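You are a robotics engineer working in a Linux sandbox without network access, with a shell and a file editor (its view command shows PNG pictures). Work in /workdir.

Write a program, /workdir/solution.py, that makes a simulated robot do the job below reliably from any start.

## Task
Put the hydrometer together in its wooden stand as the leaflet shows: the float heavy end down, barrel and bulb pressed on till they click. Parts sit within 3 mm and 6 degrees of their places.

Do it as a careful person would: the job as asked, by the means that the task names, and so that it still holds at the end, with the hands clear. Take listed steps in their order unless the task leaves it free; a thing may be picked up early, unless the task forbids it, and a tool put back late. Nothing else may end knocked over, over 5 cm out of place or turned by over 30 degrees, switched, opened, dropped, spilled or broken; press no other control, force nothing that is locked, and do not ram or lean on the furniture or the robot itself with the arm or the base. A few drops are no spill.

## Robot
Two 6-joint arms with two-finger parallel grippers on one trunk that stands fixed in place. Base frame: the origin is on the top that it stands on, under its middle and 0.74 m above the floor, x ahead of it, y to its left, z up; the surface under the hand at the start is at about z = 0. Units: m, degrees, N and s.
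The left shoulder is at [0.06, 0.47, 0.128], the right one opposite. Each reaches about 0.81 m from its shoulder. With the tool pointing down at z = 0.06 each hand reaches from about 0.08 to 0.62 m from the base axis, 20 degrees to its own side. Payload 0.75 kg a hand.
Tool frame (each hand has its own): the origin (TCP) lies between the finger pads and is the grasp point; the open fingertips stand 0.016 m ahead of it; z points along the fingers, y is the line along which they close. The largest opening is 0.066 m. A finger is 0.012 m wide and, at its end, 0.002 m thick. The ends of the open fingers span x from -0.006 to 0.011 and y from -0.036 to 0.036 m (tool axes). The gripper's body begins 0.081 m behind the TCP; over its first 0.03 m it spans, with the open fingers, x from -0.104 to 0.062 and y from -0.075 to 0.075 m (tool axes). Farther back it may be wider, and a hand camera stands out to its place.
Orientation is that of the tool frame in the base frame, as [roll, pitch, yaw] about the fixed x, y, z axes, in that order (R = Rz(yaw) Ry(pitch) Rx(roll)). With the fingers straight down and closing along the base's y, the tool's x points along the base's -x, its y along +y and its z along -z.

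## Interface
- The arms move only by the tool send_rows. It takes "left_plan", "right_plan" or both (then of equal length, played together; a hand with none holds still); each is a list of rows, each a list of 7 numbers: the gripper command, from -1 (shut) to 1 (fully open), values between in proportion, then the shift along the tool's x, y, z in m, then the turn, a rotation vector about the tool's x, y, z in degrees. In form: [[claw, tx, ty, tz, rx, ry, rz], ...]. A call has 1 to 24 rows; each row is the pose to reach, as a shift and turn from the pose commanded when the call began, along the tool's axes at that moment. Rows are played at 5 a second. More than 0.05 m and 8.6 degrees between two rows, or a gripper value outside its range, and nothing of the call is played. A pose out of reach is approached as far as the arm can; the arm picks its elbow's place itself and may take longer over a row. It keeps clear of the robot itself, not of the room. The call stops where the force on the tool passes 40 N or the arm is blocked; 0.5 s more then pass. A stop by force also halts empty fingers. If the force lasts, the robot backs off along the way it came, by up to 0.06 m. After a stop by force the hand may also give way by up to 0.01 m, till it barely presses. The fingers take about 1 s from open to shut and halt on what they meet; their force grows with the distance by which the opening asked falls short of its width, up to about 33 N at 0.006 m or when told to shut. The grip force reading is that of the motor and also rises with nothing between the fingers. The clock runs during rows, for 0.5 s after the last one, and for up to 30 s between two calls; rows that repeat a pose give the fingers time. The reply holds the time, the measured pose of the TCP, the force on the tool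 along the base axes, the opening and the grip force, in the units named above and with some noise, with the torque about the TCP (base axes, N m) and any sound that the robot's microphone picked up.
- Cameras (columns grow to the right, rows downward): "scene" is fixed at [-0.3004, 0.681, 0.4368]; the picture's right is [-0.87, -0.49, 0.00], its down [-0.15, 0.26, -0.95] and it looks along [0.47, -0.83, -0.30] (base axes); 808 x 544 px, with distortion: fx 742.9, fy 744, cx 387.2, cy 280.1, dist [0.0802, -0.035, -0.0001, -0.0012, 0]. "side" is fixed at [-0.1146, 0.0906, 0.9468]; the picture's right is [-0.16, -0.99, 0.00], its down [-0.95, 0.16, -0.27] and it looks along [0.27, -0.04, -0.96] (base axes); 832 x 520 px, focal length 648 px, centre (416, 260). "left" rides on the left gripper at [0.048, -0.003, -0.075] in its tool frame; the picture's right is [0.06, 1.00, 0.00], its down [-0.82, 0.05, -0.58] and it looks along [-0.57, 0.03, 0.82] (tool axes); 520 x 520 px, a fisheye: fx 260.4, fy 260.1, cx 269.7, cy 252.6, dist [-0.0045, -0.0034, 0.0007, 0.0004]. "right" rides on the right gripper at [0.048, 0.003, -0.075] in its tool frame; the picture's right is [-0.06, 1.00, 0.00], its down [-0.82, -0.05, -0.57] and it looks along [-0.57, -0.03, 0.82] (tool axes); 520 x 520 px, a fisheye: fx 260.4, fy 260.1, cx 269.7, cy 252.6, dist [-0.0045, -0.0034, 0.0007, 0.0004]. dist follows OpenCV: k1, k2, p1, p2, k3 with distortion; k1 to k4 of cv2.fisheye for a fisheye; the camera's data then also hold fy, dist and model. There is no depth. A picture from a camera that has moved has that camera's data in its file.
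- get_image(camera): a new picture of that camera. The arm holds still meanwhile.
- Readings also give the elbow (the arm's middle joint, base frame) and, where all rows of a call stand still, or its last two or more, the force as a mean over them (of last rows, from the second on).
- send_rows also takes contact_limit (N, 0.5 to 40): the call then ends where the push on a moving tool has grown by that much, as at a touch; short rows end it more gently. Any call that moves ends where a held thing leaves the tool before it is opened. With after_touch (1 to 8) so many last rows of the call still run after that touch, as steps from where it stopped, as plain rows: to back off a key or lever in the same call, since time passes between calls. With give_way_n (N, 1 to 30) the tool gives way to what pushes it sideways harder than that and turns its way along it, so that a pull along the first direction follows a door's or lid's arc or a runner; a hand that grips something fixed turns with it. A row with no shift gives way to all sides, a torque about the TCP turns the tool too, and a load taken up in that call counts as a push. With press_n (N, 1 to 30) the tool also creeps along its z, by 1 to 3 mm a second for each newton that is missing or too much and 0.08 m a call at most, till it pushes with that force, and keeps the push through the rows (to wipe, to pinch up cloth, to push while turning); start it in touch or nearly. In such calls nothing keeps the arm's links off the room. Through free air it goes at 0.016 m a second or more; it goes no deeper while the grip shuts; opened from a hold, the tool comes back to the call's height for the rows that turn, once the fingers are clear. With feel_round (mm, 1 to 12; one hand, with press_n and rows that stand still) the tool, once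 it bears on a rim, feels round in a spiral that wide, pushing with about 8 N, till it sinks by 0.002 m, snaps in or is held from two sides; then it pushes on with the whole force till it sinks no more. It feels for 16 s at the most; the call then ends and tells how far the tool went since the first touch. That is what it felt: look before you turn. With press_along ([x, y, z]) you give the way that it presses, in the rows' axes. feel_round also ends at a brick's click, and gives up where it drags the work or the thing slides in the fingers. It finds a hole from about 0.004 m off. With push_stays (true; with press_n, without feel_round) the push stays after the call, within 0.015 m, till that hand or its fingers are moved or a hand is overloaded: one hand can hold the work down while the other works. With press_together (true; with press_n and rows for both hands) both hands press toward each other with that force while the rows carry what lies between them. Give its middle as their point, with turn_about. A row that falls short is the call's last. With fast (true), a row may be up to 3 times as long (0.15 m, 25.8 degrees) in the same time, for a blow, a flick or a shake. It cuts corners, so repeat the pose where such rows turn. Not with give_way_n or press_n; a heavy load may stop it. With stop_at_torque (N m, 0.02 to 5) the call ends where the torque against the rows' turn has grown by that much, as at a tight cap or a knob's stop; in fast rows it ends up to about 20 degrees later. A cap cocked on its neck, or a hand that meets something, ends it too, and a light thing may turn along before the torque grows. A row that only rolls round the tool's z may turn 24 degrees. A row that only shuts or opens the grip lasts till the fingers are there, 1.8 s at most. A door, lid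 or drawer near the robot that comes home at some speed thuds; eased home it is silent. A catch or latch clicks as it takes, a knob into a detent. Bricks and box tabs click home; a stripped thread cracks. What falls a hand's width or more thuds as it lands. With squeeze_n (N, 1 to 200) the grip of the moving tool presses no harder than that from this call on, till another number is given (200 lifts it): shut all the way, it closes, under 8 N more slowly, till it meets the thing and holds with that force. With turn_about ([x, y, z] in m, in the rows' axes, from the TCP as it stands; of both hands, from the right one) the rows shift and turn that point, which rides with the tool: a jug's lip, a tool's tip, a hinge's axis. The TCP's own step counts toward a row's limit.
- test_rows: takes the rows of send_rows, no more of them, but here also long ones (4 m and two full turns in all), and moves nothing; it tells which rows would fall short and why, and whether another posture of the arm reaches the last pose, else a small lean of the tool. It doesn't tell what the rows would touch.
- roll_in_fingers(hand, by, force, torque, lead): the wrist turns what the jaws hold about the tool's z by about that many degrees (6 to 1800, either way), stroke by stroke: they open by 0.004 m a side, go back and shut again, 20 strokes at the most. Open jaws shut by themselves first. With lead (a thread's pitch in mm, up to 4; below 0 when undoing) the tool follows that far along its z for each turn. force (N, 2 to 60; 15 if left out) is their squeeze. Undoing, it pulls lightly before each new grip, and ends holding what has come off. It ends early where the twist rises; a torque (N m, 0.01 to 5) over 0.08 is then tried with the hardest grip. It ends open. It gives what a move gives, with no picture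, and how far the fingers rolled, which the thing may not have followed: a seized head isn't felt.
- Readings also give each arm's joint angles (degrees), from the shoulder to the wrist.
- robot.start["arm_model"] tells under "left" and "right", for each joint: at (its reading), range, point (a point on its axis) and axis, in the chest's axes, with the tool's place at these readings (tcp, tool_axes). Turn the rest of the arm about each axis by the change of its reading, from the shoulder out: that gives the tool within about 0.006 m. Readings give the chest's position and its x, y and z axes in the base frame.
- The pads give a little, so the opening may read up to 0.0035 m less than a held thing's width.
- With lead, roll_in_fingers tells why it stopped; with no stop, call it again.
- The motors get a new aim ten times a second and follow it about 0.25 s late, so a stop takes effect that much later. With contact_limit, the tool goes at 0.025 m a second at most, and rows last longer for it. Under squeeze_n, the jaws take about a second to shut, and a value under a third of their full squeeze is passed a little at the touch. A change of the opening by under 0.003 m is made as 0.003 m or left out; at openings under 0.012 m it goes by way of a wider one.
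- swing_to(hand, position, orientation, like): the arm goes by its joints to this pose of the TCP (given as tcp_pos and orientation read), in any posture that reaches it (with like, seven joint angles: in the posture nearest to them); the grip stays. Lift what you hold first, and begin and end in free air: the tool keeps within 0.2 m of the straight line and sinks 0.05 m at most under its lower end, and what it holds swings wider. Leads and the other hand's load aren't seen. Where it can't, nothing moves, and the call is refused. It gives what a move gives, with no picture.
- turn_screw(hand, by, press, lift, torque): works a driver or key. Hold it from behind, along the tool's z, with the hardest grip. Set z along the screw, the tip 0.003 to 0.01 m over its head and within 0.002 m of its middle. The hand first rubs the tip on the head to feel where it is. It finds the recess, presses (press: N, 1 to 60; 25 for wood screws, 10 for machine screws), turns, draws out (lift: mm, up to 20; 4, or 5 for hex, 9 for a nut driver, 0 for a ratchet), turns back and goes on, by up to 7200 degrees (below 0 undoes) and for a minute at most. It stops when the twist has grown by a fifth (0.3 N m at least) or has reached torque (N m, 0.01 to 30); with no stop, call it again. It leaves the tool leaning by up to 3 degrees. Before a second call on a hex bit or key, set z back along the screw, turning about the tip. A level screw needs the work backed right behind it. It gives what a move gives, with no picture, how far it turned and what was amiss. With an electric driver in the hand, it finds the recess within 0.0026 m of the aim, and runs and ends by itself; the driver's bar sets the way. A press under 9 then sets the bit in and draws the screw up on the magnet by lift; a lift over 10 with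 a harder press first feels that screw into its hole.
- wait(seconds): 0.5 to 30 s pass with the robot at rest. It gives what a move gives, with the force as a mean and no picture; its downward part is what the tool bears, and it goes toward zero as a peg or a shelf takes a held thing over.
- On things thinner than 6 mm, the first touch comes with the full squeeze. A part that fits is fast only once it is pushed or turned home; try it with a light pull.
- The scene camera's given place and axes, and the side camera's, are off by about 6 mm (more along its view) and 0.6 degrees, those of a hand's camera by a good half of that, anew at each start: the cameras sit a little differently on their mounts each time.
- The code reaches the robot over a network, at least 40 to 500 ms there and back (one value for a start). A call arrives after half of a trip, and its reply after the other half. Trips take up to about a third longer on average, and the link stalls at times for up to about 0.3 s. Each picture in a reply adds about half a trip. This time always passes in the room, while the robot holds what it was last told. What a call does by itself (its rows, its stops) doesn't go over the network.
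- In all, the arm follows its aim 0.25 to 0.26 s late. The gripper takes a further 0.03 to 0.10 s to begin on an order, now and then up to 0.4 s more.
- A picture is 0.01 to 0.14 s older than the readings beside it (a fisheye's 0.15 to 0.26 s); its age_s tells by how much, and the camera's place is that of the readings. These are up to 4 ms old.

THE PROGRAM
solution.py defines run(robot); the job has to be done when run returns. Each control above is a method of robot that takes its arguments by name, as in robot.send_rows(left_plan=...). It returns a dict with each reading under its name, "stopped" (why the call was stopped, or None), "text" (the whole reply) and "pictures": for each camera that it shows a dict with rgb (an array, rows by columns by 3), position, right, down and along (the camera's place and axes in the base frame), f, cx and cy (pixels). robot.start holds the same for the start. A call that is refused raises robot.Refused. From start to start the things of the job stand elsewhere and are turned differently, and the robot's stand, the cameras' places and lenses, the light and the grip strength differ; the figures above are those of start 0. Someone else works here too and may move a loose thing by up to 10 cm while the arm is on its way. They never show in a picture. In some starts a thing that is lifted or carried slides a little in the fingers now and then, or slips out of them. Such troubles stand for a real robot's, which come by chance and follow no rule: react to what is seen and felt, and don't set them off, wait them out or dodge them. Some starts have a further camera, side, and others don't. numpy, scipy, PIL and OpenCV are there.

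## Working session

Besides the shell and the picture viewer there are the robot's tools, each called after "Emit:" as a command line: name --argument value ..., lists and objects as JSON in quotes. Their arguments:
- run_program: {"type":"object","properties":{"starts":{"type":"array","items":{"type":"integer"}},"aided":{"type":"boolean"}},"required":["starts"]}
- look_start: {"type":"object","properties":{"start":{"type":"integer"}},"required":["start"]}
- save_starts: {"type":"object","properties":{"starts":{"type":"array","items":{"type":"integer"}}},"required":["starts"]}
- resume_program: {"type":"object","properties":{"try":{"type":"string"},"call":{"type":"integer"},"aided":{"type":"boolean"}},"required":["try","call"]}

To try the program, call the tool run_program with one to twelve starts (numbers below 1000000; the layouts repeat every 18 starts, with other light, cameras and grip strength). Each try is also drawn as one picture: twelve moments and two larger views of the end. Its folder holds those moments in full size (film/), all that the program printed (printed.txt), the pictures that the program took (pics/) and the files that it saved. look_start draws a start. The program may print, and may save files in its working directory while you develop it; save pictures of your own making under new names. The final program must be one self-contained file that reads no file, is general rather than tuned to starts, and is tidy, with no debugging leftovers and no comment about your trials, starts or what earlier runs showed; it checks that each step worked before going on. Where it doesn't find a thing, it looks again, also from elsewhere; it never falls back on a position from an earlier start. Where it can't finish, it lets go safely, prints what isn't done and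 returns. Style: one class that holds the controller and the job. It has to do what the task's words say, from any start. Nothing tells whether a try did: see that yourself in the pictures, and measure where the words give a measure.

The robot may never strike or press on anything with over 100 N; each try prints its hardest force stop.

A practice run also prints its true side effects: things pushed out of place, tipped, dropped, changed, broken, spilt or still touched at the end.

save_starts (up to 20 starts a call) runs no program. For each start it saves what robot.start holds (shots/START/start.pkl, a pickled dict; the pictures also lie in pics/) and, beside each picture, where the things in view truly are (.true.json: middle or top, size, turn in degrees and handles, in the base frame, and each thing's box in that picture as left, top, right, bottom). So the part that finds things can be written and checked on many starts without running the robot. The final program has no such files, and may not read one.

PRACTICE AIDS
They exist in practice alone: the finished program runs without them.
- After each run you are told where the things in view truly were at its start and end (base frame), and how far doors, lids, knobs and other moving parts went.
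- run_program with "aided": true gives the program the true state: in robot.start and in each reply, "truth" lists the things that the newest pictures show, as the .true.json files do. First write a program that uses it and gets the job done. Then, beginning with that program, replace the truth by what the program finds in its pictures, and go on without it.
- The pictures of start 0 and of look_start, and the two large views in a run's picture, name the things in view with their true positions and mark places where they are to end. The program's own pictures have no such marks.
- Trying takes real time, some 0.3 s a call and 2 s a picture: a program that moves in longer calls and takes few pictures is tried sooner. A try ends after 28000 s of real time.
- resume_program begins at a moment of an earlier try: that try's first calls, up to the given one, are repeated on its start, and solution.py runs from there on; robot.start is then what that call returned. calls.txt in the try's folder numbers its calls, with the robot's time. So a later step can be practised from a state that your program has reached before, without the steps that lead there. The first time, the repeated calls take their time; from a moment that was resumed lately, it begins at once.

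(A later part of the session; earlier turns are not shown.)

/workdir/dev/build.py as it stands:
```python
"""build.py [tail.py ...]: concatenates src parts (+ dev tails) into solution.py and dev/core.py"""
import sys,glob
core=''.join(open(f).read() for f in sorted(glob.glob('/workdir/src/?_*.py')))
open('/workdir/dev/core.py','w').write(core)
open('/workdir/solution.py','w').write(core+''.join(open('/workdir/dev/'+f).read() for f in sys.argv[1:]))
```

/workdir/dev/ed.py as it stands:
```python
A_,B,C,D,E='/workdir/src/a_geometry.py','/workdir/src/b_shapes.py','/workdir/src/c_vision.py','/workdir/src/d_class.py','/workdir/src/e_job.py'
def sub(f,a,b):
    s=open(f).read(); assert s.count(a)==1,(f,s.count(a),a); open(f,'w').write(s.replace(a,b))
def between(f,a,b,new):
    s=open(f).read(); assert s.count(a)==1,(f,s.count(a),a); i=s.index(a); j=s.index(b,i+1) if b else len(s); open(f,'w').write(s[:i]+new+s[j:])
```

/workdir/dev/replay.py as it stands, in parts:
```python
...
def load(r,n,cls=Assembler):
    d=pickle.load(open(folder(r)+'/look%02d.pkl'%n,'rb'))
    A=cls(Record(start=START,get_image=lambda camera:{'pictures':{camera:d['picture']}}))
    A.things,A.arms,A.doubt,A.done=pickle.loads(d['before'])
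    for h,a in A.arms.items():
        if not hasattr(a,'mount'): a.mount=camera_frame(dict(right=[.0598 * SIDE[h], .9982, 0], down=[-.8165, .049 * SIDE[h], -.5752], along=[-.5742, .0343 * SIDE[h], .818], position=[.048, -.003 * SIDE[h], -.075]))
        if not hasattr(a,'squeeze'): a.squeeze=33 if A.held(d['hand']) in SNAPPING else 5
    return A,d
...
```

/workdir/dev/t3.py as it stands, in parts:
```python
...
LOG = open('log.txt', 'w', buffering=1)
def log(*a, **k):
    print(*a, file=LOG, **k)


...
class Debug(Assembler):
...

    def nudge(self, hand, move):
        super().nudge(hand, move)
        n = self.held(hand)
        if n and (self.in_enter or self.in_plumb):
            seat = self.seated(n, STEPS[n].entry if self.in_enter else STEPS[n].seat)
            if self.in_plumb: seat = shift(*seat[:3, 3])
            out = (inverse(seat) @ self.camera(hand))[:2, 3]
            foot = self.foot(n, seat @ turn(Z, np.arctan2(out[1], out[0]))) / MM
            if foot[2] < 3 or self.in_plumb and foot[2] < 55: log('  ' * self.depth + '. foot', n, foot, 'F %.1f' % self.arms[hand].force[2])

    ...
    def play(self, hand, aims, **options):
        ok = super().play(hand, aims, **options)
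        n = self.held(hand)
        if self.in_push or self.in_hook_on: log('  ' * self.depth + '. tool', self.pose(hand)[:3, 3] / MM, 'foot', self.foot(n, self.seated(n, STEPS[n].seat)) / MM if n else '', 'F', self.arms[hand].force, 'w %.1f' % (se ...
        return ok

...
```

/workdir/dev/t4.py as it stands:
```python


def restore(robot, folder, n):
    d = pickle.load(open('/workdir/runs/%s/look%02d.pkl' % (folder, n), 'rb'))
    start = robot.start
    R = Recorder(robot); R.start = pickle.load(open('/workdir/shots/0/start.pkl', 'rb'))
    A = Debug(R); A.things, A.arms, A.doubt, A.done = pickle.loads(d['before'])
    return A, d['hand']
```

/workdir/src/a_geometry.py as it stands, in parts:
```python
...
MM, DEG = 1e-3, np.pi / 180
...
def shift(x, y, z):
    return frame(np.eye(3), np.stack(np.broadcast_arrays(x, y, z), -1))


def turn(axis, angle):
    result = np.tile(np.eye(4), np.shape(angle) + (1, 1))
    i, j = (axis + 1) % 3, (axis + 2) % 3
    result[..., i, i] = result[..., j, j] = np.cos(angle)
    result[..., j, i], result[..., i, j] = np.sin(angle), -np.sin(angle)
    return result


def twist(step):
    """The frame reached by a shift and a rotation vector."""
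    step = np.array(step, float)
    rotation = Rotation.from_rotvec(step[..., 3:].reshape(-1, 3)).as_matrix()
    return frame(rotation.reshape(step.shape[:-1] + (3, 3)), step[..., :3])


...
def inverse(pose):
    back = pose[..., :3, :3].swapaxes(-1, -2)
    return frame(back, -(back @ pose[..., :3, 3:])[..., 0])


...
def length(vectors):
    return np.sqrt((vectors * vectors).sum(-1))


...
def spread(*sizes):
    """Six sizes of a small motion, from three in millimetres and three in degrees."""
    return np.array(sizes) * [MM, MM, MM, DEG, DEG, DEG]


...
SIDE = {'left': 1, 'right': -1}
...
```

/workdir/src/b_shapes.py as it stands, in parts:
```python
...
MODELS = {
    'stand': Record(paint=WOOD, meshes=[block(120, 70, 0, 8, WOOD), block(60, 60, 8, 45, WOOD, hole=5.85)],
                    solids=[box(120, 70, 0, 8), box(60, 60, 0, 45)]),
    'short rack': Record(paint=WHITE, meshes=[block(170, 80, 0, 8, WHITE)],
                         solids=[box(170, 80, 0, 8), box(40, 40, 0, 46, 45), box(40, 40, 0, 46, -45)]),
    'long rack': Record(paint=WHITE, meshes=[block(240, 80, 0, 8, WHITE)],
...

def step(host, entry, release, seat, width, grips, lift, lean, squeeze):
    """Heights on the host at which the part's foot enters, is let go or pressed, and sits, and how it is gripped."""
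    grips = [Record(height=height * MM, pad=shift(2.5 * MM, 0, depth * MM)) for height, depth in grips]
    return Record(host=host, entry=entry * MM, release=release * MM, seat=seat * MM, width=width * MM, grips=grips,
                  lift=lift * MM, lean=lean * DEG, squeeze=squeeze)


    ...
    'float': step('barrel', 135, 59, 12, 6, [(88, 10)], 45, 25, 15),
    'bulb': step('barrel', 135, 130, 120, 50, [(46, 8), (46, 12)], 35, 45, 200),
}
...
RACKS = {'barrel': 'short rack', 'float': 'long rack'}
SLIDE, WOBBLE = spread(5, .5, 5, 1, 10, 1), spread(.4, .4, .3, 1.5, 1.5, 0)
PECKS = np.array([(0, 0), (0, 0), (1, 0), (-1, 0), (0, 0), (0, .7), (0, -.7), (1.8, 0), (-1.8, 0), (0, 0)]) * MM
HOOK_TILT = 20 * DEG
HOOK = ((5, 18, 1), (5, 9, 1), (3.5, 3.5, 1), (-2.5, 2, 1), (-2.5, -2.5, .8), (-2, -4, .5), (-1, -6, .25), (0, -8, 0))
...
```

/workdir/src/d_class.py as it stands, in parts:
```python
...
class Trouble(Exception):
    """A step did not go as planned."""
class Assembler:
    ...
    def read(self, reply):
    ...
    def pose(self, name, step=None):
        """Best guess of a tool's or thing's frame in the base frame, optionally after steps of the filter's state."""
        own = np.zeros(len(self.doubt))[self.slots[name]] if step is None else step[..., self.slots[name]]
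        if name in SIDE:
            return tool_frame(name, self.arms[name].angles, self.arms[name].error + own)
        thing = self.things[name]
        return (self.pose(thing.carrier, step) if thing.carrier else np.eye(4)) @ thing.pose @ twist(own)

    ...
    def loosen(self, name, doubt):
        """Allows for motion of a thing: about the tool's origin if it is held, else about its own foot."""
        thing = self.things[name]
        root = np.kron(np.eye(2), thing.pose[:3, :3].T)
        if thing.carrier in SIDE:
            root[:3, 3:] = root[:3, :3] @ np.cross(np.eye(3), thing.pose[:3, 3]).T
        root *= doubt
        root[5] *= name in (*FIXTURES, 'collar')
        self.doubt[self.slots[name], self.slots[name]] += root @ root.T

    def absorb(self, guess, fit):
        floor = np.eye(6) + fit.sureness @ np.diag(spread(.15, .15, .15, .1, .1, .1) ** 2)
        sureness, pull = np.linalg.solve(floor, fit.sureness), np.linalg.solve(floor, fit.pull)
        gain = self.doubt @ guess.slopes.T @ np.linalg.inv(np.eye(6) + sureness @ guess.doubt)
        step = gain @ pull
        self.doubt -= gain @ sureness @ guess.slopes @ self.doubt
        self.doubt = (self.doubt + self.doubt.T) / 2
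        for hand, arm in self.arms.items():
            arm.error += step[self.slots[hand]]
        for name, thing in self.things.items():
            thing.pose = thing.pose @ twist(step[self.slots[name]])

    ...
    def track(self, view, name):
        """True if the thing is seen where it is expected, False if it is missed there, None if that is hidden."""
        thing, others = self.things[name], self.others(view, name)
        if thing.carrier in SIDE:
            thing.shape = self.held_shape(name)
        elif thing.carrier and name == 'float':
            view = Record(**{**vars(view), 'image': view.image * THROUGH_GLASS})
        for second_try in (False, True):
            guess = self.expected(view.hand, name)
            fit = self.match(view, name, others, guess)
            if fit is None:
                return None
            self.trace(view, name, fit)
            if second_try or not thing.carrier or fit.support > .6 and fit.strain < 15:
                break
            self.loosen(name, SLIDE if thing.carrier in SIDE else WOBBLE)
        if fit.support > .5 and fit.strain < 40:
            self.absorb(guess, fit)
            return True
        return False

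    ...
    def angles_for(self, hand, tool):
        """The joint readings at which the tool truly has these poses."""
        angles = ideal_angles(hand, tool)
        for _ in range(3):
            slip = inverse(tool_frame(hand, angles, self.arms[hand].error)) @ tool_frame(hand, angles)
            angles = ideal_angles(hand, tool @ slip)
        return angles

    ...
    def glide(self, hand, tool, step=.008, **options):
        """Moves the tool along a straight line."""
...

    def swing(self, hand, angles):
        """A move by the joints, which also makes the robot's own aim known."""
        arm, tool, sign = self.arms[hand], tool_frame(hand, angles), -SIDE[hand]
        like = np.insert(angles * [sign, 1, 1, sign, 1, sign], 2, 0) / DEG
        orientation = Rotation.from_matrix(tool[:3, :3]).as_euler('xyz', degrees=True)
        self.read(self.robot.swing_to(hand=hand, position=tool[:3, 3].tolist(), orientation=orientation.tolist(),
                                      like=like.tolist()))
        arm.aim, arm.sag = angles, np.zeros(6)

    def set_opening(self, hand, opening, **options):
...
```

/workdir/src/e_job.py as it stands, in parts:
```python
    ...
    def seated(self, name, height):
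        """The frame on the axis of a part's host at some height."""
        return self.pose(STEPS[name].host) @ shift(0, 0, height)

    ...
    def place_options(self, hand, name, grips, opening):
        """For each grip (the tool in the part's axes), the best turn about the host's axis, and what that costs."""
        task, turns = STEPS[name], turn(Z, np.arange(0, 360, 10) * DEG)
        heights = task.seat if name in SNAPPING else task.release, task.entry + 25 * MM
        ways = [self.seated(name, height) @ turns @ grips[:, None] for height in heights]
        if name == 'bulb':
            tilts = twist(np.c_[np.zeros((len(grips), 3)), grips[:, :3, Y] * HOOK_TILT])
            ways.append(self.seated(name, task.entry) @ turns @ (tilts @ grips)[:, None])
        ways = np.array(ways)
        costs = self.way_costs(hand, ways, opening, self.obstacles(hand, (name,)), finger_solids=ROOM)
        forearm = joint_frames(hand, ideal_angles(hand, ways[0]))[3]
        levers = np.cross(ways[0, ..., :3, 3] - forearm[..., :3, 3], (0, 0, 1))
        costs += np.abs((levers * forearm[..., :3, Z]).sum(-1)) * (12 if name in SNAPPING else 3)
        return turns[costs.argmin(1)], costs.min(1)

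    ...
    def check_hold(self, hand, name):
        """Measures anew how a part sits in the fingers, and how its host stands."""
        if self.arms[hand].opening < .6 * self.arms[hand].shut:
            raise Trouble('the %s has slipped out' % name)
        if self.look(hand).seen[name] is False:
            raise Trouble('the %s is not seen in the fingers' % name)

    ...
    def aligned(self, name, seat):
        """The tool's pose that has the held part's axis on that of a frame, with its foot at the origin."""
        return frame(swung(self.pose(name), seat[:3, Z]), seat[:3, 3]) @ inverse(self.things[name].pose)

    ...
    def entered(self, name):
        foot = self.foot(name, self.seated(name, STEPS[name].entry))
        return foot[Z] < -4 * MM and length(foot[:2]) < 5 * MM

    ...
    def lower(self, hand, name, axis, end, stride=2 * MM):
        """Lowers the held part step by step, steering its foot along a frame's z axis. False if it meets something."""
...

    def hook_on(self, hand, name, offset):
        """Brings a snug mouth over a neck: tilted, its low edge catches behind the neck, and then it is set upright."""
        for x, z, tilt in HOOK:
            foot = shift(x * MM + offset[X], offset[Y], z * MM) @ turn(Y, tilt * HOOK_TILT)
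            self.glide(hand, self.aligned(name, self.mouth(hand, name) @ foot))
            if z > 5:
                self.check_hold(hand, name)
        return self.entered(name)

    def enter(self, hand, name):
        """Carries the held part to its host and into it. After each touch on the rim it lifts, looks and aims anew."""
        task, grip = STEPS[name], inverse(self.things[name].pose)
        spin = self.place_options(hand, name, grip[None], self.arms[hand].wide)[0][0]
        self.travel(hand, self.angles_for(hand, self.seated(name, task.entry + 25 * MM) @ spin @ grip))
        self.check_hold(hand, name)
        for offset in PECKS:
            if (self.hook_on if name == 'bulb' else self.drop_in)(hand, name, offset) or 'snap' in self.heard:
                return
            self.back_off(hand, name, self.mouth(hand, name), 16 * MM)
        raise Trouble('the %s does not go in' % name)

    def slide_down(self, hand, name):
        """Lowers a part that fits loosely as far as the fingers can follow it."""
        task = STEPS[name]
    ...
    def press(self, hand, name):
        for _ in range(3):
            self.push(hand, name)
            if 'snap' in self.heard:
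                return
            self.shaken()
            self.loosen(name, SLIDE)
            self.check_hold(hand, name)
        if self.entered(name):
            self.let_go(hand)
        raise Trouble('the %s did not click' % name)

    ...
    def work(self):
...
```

```bash
cd /workdir/dev; cp -r ../src ../backups/src_before_hook2; cat > /tmp/e1.py <<'EOF'
from ed import *
# pad point, bulb rolls
sub(B,"""def step(host, entry, release, seat, width, grips, lift, lean, squeeze):""","""PAD = np.array([2.5, 0, 10]) * MM


def step(host, entry, release, seat, width, grips, lift, lean, squeeze):""")
sub(B,"pad=shift(2.5 * MM, 0, depth * MM))","pad=shift(PAD[X], 0, depth * MM))")
sub(B,"[(46, 8), (46, 12)], 35, 45, 200)","[(46, 8), (46, 12)], 35, 45, 10)")
sub(B,"SLIDE, WOBBLE = spread(5, .5, 5, 1, 10, 1), spread(.4, .4, .3, 1.5, 1.5, 0)","SLIDE, ROLL, WOBBLE = spread(5, .5, 5, 1, 10, 1), spread(3, .5, 3, 8, 10, 8), spread(.4, .4, .3, 1.5, 1.5, 0)")
between(B,"HOOK_TILT = 20 * DEG","AWKWARD","""HOOK_TILT, HOOK_SLANT = 20 * DEG, 60 * DEG
HOOK_LINE = shift(0, 0, 1.2 * MM) @ turn(Y, HOOK_SLANT)
HOOK_STARTS = HOOK_LINE @ shift(0, 0, np.array([30, 16]) * MM) @ turn(Y, HOOK_TILT - HOOK_SLANT)
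""")
sub(D,"about the tool's origin if it is held","about the finger pads if it is held")
sub(D,"np.cross(np.eye(3), thing.pose[:3, 3]).T","np.cross(np.eye(3), thing.pose[:3, 3] - PAD).T")
sub(D,"""    def absorb(self, guess, fit):""",'''    def disturbed(self, name):
        """Allows for a thing's having shifted in the fingers, or tilted on its host."""
        self.loosen(name, WOBBLE if self.things[name].carrier in MODELS else ROLL if name == 'bulb' else SLIDE)

    def absorb(self, guess, fit):''')
sub(D,"self.loosen(name, SLIDE if thing.carrier in SIDE else WOBBLE)","self.disturbed(name)")
between(D,"    def nudge(self, hand, move):","    def swing(",'''    def nudge(self, hand, move, tilt=np.eye(4)):
        """A short change of the aim, which is the steadiest way to place the tool."""
        before, after = self.angles_for(hand, np.array([np.eye(4), shift(*move) @ tilt]) @ self.pose(hand))
        shares = np.r_[np.linspace(0, 1, int(length(move) / (4 * MM)) + 2)[1:], 1]
        if not self.play(hand, self.arms[hand].aim + np.outer(shares, after - before)):
            raise Trouble('the %s arm was held up' % hand)

''')
sub(E,"""            tilts = twist(np.c_[np.zeros((len(grips), 3)), grips[:, :3, Y] * HOOK_TILT])
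            ways.append(self.seated(name, task.entry) @ turns @ (tilts @ grips)[:, None])
""","""            square = turn(Z, np.arctan2(-grips[:, X, Y], grips[:, Y, Y]))
            ways += [self.seated(name, task.entry) @ turns @ (square @ foot @ inverse(square) @ grips)[:, None]
                     for foot in (HOOK_STARTS[0], turn(Y, HOOK_TILT))]
""")
between(E,"    def hook_on(self","    def enter(",'''    def hook_on(self, hand, name, offset):
        """Brings a snug mouth over a neck: tilted and on a slant, so that its low edge catches behind the neck."""
        for foot in HOOK_STARTS:
            self.glide(hand, self.aligned(name, self.mouth(hand, name) @ foot))
        for end in (7 * MM, -3 * MM):
            self.check_hold(hand, name)
            free = self.arms[hand].force[Z]
            self.lower(hand, name, self.mouth(hand, name) @ HOOK_LINE @ shift(*offset, 0), end)
        return self.tip_up(hand, name, free + 7)

    def tip_up(self, hand, name, limit, steps=8):
        """Sets the hooked part upright while it sinks onto the neck. False if it bears on the rim instead."""
        mouth = self.mouth(hand, name)
        for share in np.linspace(0, 1, steps + 1)[1:]:
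            foot = self.foot(name, mouth)
            move = np.maximum(np.array([2.5 * (share - 1), 0, -8 * share]) * MM - foot, -2.5 * MM)
            pivot = mouth @ shift(*foot)
            self.nudge(hand, mouth[:3, :3] @ move, pivot @ turn(Y, -HOOK_TILT / steps) @ inverse(pivot))
            if self.arms[hand].force[Z] > limit:
                break
        return self.entered(name)

''')
sub(E,"""spin @ grip))
        self.check_hold(hand, name)
        for offset""","""spin @ grip))
        if name == 'bulb':
            self.set_opening(hand, 0, squeeze_n=200)
        self.check_hold(hand, name)
        for offset""")
sub(E,"self.loosen(name, SLIDE)\n","self.disturbed(name)\n")
EOF
python /tmp/e1.py 2>&1 || PYTHONPATH=. python /tmp/e1.py
cat > t10.py <<'EOF'


RESUMES = {167: ('032_start167', 47), 170: ('032_start170', 47), 141: ('029_start141', 43), 161: ('030_start161', 0), 169: ('032_start169', 0)}


def run(robot):
    import os, json; s = int(os.getcwd().split('start')[-1])
    folder, n = json.load(open('/workdir/dev/resume.json'))[str(s)]
    A, hand = restore(robot, folder, n); R = A.robot; t = time.process_time()
    mount = A.mount
    A.survey = lambda: True
    A.mount = lambda name: name in A.done or mount(name)
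    try:
        A.work()
    except Exception:
        traceback.print_exc(); traceback.print_exc(file=LOG)
    log('END calls', R.calls, 'time', R.time, 'looks', A.count, 'cpu %.0f' % (time.process_time() - t), A.done)
EOF
sed -i '/^RESUMES/d' t10.py
python - <<'EOF'
import re
s=open('/workdir/dev/t3.py').read()
s=s.replace("def nudge(self, hand, move):\n        super().nudge(hand, move)","def nudge(self, hand, move, *a):\n        super().nudge(hand, move, *a)")
s=s.replace("if n and (self.in_enter or self.in_plumb):","if n and (self.in_enter or self.in_plumb) and not self.in_hook_on:")
s=s.replace("""        if self.in_push or self.in_hook_on: log(""","""        if self.in_hook_on: log('  ' * self.depth + '. foot', self.foot(n, self.mouth(hand, n)) / MM, 'tilt %.1f' % np.degrees(np.arccos(self.pose(n)[2, 2])), 'F', self.arms[hand].force)
        if self.in_push: log(""")
open('/workdir/dev/t3.py','w').write(s)
EOF
for d in 032_start167 032_start170 029_start141 030_start161 032_start169; do echo $d $(grep -A2 "> pick bulb" ../runs/$d/log.txt | grep "  L"| head -3); done
```

```text
Traceback (most recent call last):
  File "/tmp/e1.py", line 1, in <module>
    from ed import *
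ModuleNotFoundError: No module named 'ed'
032_start167 L47 c234 r bul+0.91/1
032_start170 L47 c244 l lr+ bul+0.92/1
029_start141 L43 c220 r lr+ bul+0.93/1
030_start161
032_start169 L46 c232 l lr+ bul+0.91/1 L50 c248 l sta+ lr+ bul+0.31/1
```

```bash
cd /workdir/dev; grep -A5 "> pick bulb" ../runs/030_start161/log.txt; cat > resume.json <<'EOF'
{"167": ["032_start167", 47], "170": ["032_start170", 47], "141": ["029_start141", 43], "169": ["032_start169", 46]}
EOF
python build.py t3.py t4.py t10.py; python -c "import core"
```

```text
> pick bulb c210 t305
  grip bulb () right c7.1 lean 40 az 109 open 66 at [85.7 30.3 16.2]
  grip bulb (False,) right c5.1 lean 40 az 109 open 66 at [85.7 30.3 16.2]
  L42 c215 r sta+ sr+ bul+0.93/0
  L43 c217 r sta+ sr+ bul+0.87/0
  L44 c222 r sta+ sr+ bul+0.80/0
```

Emit:
resume_program --try "032_start170" --call 243 --aided true

```text
start 170: the program ran to its end; ended at 493 s after 59 calls; force stops 0; side effects: none; picture: runs/035_start170/film.png
truly, at the start (base frame, m): rubber nozzle middle [0.203, -0.013, 0.03], turned -77.0 degrees; yellow collar middle [0.284, 0.174, 0.007], turned -35.0 degrees; striped float middle [0.14, 0.135, 0.056], turned 90.0 degrees; clear barrel middle [0.013, -0.252, 0.076], turned 70.0 degrees; red rubber bulb middle [0.028, 0.249, 0.023], turned -54.0 degrees; long drying rack middle [0.14, 0.22, 0.02], turned 90.0 degrees; drying rack middle [0.028, -0.21, 0.025], turned 70.0 degrees
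truly, at the end (base frame, m): rubber nozzle middle [0.12, -0.019, 0.04], turned -87.0 degrees; yellow collar middle [0.12, -0.02, 0.064], turned 23.0 degrees; striped float middle [0.12, -0.018, 0.117], turned 81.0 degrees; clear barrel middle [0.12, -0.019, 0.125], turned -13.0 degrees; red rubber bulb middle [0.12, -0.02, 0.213], turned 1.0 degrees; long drying rack middle [0.14, 0.22, 0.02], turned 90.0 degrees
The hydrometer is assembled.
```

```bash
cd /workdir/runs; cat 035_start170/log.txt
```

```text
> pick bulb c0 t0
  grip bulb () left c7.2 lean 65 az 175 open 66 at [  1.8 214.3  15.5]
  grip bulb (False,) left c3.5 lean 60 az -171 open 66 at [  1.8 214.3  15.5]
  L1 c3 l lr+ bul+0.90/1
  L2 c5 l lr+ bul+0.85/0
  L3 c8 l bul+0.78/0
  L4 c12 l bul+0.81/1 err [0.1 0.8 0.5] tilt 79.2/78.0 htilt 0.1/0.0
> insert left bulb c12 t408
  > enter left bulb c12 t408
    L5 c18 l bul+0.84/1 err [-0.5  1.   1. ] tilt 0.6/2.0 htilt 0.1/0.0
    > hook_on left bulb c18 t421
      . foot [27.6 -0.2 12.2] tilt 19.7 F [  3.9 -13.7   3.1]
      . foot [12.8 -0.8 11.1] tilt 19.9 F [-4.9 12.3 -5. ]
      L6 c21 l sr+ bar+0.90/0 flo+0.61/0 bul+0.84/1 err [-1.   0.7  0.9] tilt 19.8/19.0 htilt 0.2/0.0
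      . foot [12.2  0.   8.1] tilt 19.8 F [-3.8 10.3 -2.6]
      . foot [10.1  0.2  7.2] tilt 19.8 F [-5.7 12.5 -4.8]
      . foot [8.1 0.7 6. ] tilt 19.8 F [-3.   9.3 -3.1]
      . foot [5.2 0.9 5.7] tilt 19.9 F [0.4 0.3 0.5]
      L7 c26 l sr+ bar+0.92/0 flo+0.66/0 bul+0.84/0 err [-1.1  0.8  1.1] tilt 19.9/19.0 htilt 0.2/0.0
      . foot [ 4.6 -0.5  0.1] tilt 19.8 F [ 3.5 -8.9  4. ]
      . foot [ 1.6 -1.1  1.4] tilt 19.8 F [-4.1 10.2 -4.6]
      . foot [-0.6 -0.5  3.6] tilt 20.0 F [-4.9 12.  -5. ]
      . foot [-0.8  0.1  3.4] tilt 20.0 F [0.4 1.1 1.4]
      . foot [-1.   0.8  1. ] tilt 20.0 F [ 1.1 -4.2  2.5]
      . foot [-3.5  1.2 -1. ] tilt 18.0 F [ 0.1 -2.2  2. ]
      . foot [-2.2 -0.1 -1.6] tilt 15.4 F [ 0.4 -2.3  2.5]
      . foot [-1.  -0.5 -2.6] tilt 12.9 F [-0.6 -0.8  2.1]
      . foot [-1.8 -0.4 -4.1] tilt 10.5 F [ 0.6 -1.7  1.4]
      . foot [-0.6 -0.7 -6.4] tilt 7.9 F [ 1.1 -2.5  2.7]
      . foot [-0.9 -0.4 -8.7] tilt 5.3 F [-5.1  9.8 -2.8]
      . foot [ 0.   0.3 -6.8] tilt 2.7 F [-2.3  3.8 -0.3]
      . foot [-0.8  0.3 -5.4] tilt 0.5 F [-0.9  2.4  0.5]
  > push left bulb c39 t446
    . tool [121.2 -24.  237.4] foot [ 1.1 -0.8  7.2] F [ 3.  -5.6  2. ] w 48.1
    . tool [122.4 -24.  235.5] foot [0.9 0.5 5.3] F [-0.8  0.9  0.6] w 48.1
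    . tool [123.2 -23.8 233.1] foot [0.5 1.6 2.9] F [-0.8  0.8  1.2] w 48.1
    . tool [123.1 -24.2 231.9] foot [0.9 1.4 1.6] F [-2.7  4.5  5.6] w 48.1
    . tool [123.  -24.1 231.7] foot [0.8 1.3 1.5] F [ 2.5 -3.6 10.6] w 48.1
  !! call 45 t 455.2 None [('heard', 'snap')]
    . tool [123.2 -24.1 230.6] foot [0.7 1.5 0.4] F [ 1.9 -4.2 14.7] w 48.1
    . tool [123.1 -24.2 230.7] foot [0.7 1.3 0.5] F [-1.   1.7 -1.8] w 48.1
  > confirm left bulb c48 t460
    L8 c49 l sr+ bar+0.95/0 flo+0.63/0 bul+0.94/1
> straighten  c49 t460
  L9 c54 r sta+ lr+ sr+ bar+0.81/0 col-0.48/0 flo+0.63/0 bul+0.91/0
  L10 c57 l sta+ sr+ bar+0.87/0 col+0.71/0 flo+0.75/0 bul+0.93/0
  lean [0.4 0.9 0. ] [120. -19.  40.] [120. -20. 213.]
> retire left c57 t486
> retire right c58 t492
END calls 59 time 492.6 looks 10 cpu 8 ['nozzle', 'barrel', 'collar', 'float', 'bulb']
```

```bash
cd /workdir/dev; cat > /tmp/e2.py <<'EOF'
from ed import *
sub(B,"HOOK_TILT, HOOK_SLANT = 20 * DEG","HOOK_TILT, HOOK_SLANT = 28 * DEG")
sub(E,"limit, steps=8","limit, steps=10")
sub(E,"""            move = np.maximum(np.array([2.5 * (share - 1), 0, -8 * share]) * MM - foot, -2.5 * MM)
""","""            move = np.array([2.5 * (share - 1), 0, -9 * share ** 1.5]) * MM - foot
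            move[Z] = np.clip(move[Z], -2.5 * MM, 0)
""")
EOF
PYTHONPATH=. python /tmp/e2.py; python - <<'EOF'
import json
d=json.load(open('resume.json')); d['161']=['030_start161',42]; json.dump(d,open('resume.json','w'))
EOF
python build.py t3.py t4.py t10.py
```

```text
(no output)
```

Emit:
resume_program --try "032_start167" --call 233 --aided true

```text
start 167: the program ran to its end; ended at 735 s after 190 calls; force stops 0; side effects: none; picture: runs/036_start167/film.png
truly, at the start (base frame, m): rubber nozzle middle [0.098, 0.117, 0.03], turned 85.0 degrees; yellow collar middle [0.068, -0.188, 0.007], turned 35.0 degrees; striped float middle [0.187, -0.188, 0.056], turned -62.0 degrees; clear barrel middle [0.041, 0.287, 0.076], turned -60.0 degrees; red rubber bulb middle [0.318, -0.125, 0.023], turned 136.0 degrees; leaflet middle [0.489, -0.06, 0.133], turned -83.0 degrees; long drying rack middle [0.228, -0.263, 0.02], turned -62.0 degrees; drying rack middle [0.063, 0.248, 0.025], turned -60.0 degrees
truly, at the end (base frame, m): rubber nozzle middle [0.18, 0.02, 0.04], turned 135.0 degrees; yellow collar middle [0.179, 0.02, 0.064], turned -18.0 degrees; striped float middle [0.18, 0.02, 0.117], turned -56.0 degrees; clear barrel middle [0.179, 0.02, 0.125], turned 50.0 degrees; red rubber bulb middle [0.303, -0.185, 0.023], turned 111.0 degrees; long drying rack middle [0.227, -0.263, 0.02], turned -62.0 degrees; drying rack middle [0.063, 0.248, 0.025], turned -60.0 degrees
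Trouble: the right arm cannot reach that far
Trouble: the right arm cannot reach that far
Trouble: the right arm cannot reach that far
Trouble: the right arm cannot reach that far
Trouble: the right arm cannot reach that far
Trouble: the right arm cannot reach that far
Trouble: the right arm cannot reach that far
Trouble: the right arm cannot reach that far
Trouble: the right arm cannot reach that far
Trouble: the right arm cannot reach that far
Not done: the bulb is not in its place; the hydrometer is not seen to stand upright
```

Emit:
resume_program --try "029_start141" --call 219 --aided true

```text
start 141: the program ran to its end; ended at 630 s after 153 calls; force stops 0; side effects: none; picture: runs/037_start141/film.png
truly, at the start (base frame, m): rubber nozzle middle [0.061, -0.075, 0.03], turned -43.0 degrees; yellow collar middle [0.254, -0.187, 0.007], turned -48.0 degrees; striped float middle [0.16, -0.135, 0.056], turned -90.0 degrees; clear barrel middle [0.184, 0.319, 0.076], turned -121.0 degrees; red rubber bulb middle [0.009, -0.22, 0.023], turned 126.0 degrees; leaflet middle [0.441, -0.073, 0.133], turned -101.0 degrees; drying rack middle [0.161, 0.28, 0.025], turned -121.0 degrees; long drying rack middle [0.16, -0.22, 0.02], turned -90.0 degrees
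truly, at the end (base frame, m): rubber nozzle middle [0.179, 0.021, 0.042], turned -99.0 degrees; yellow collar middle [0.177, 0.023, 0.066], turned 174.0 degrees; striped float middle [0.167, 0.032, 0.117], turned -99.0 degrees; clear barrel middle [0.168, 0.031, 0.126], turned -35.0 degrees; red rubber bulb middle [0.211, -0.328, 0.028], turned -96.0 degrees; drying rack middle [0.161, 0.28, 0.025], turned -121.0 degrees; long drying rack middle [0.16, -0.22, 0.02], turned -90.0 degrees; leaflet middle [0.442, -0.073, 0.133], turned -101.0 degrees
Trouble: row 3 steps farther than a row can; nothing moved
Trouble: row 3 steps farther than a row can; nothing moved
Trouble: row 3 steps farther than a row can; nothing moved
Trouble: the bulb is not seen in the fingers
Trouble: the bulb is not seen in the fingers
Trouble: the bulb is not seen in the fingers
Trouble: the bulb is not seen in the fingers
Trouble: the bulb is not seen in the fingers
Trouble: the bulb is not seen in the fingers
Trouble: the bulb is not seen in the fingers
Not done: the bulb is not in its place; the hydrometer is not seen to stand upright
```

Emit:
resume_program --try "032_start169" --call 231 --aided true

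```text
start 169: the program ran to its end; ended at 504 s after 136 calls; force stops 0; side effects: none; picture: runs/038_start169/film.png
truly, at the start (base frame, m): rubber nozzle middle [0.217, 0.096, 0.03], turned 165.0 degrees; yellow collar middle [0.173, -0.067, 0.011], turned -23.0 degrees; striped float middle [0.054, 0.103, 0.056], turned 100.0 degrees; clear barrel middle [0.07, -0.275, 0.076], turned 108.0 degrees; red rubber bulb middle [0.222, 0.307, 0.023], turned 58.0 degrees; drying rack middle [0.056, -0.232, 0.025], turned 108.0 degrees; long drying rack middle [0.038, 0.186, 0.02], turned 100.0 degrees
truly, at the end (base frame, m): rubber nozzle middle [0.12, -0.02, 0.04], turned 164.0 degrees; yellow collar middle [0.119, -0.019, 0.064], turned -40.0 degrees; striped float middle [0.119, -0.018, 0.117], turned 123.0 degrees; clear barrel middle [0.12, -0.02, 0.125], turned 108.0 degrees; red rubber bulb middle [0.12, -0.02, 0.213], turned 11.0 degrees; drying rack middle [0.056, -0.232, 0.025], turned 108.0 degrees
The hydrometer is assembled.
```

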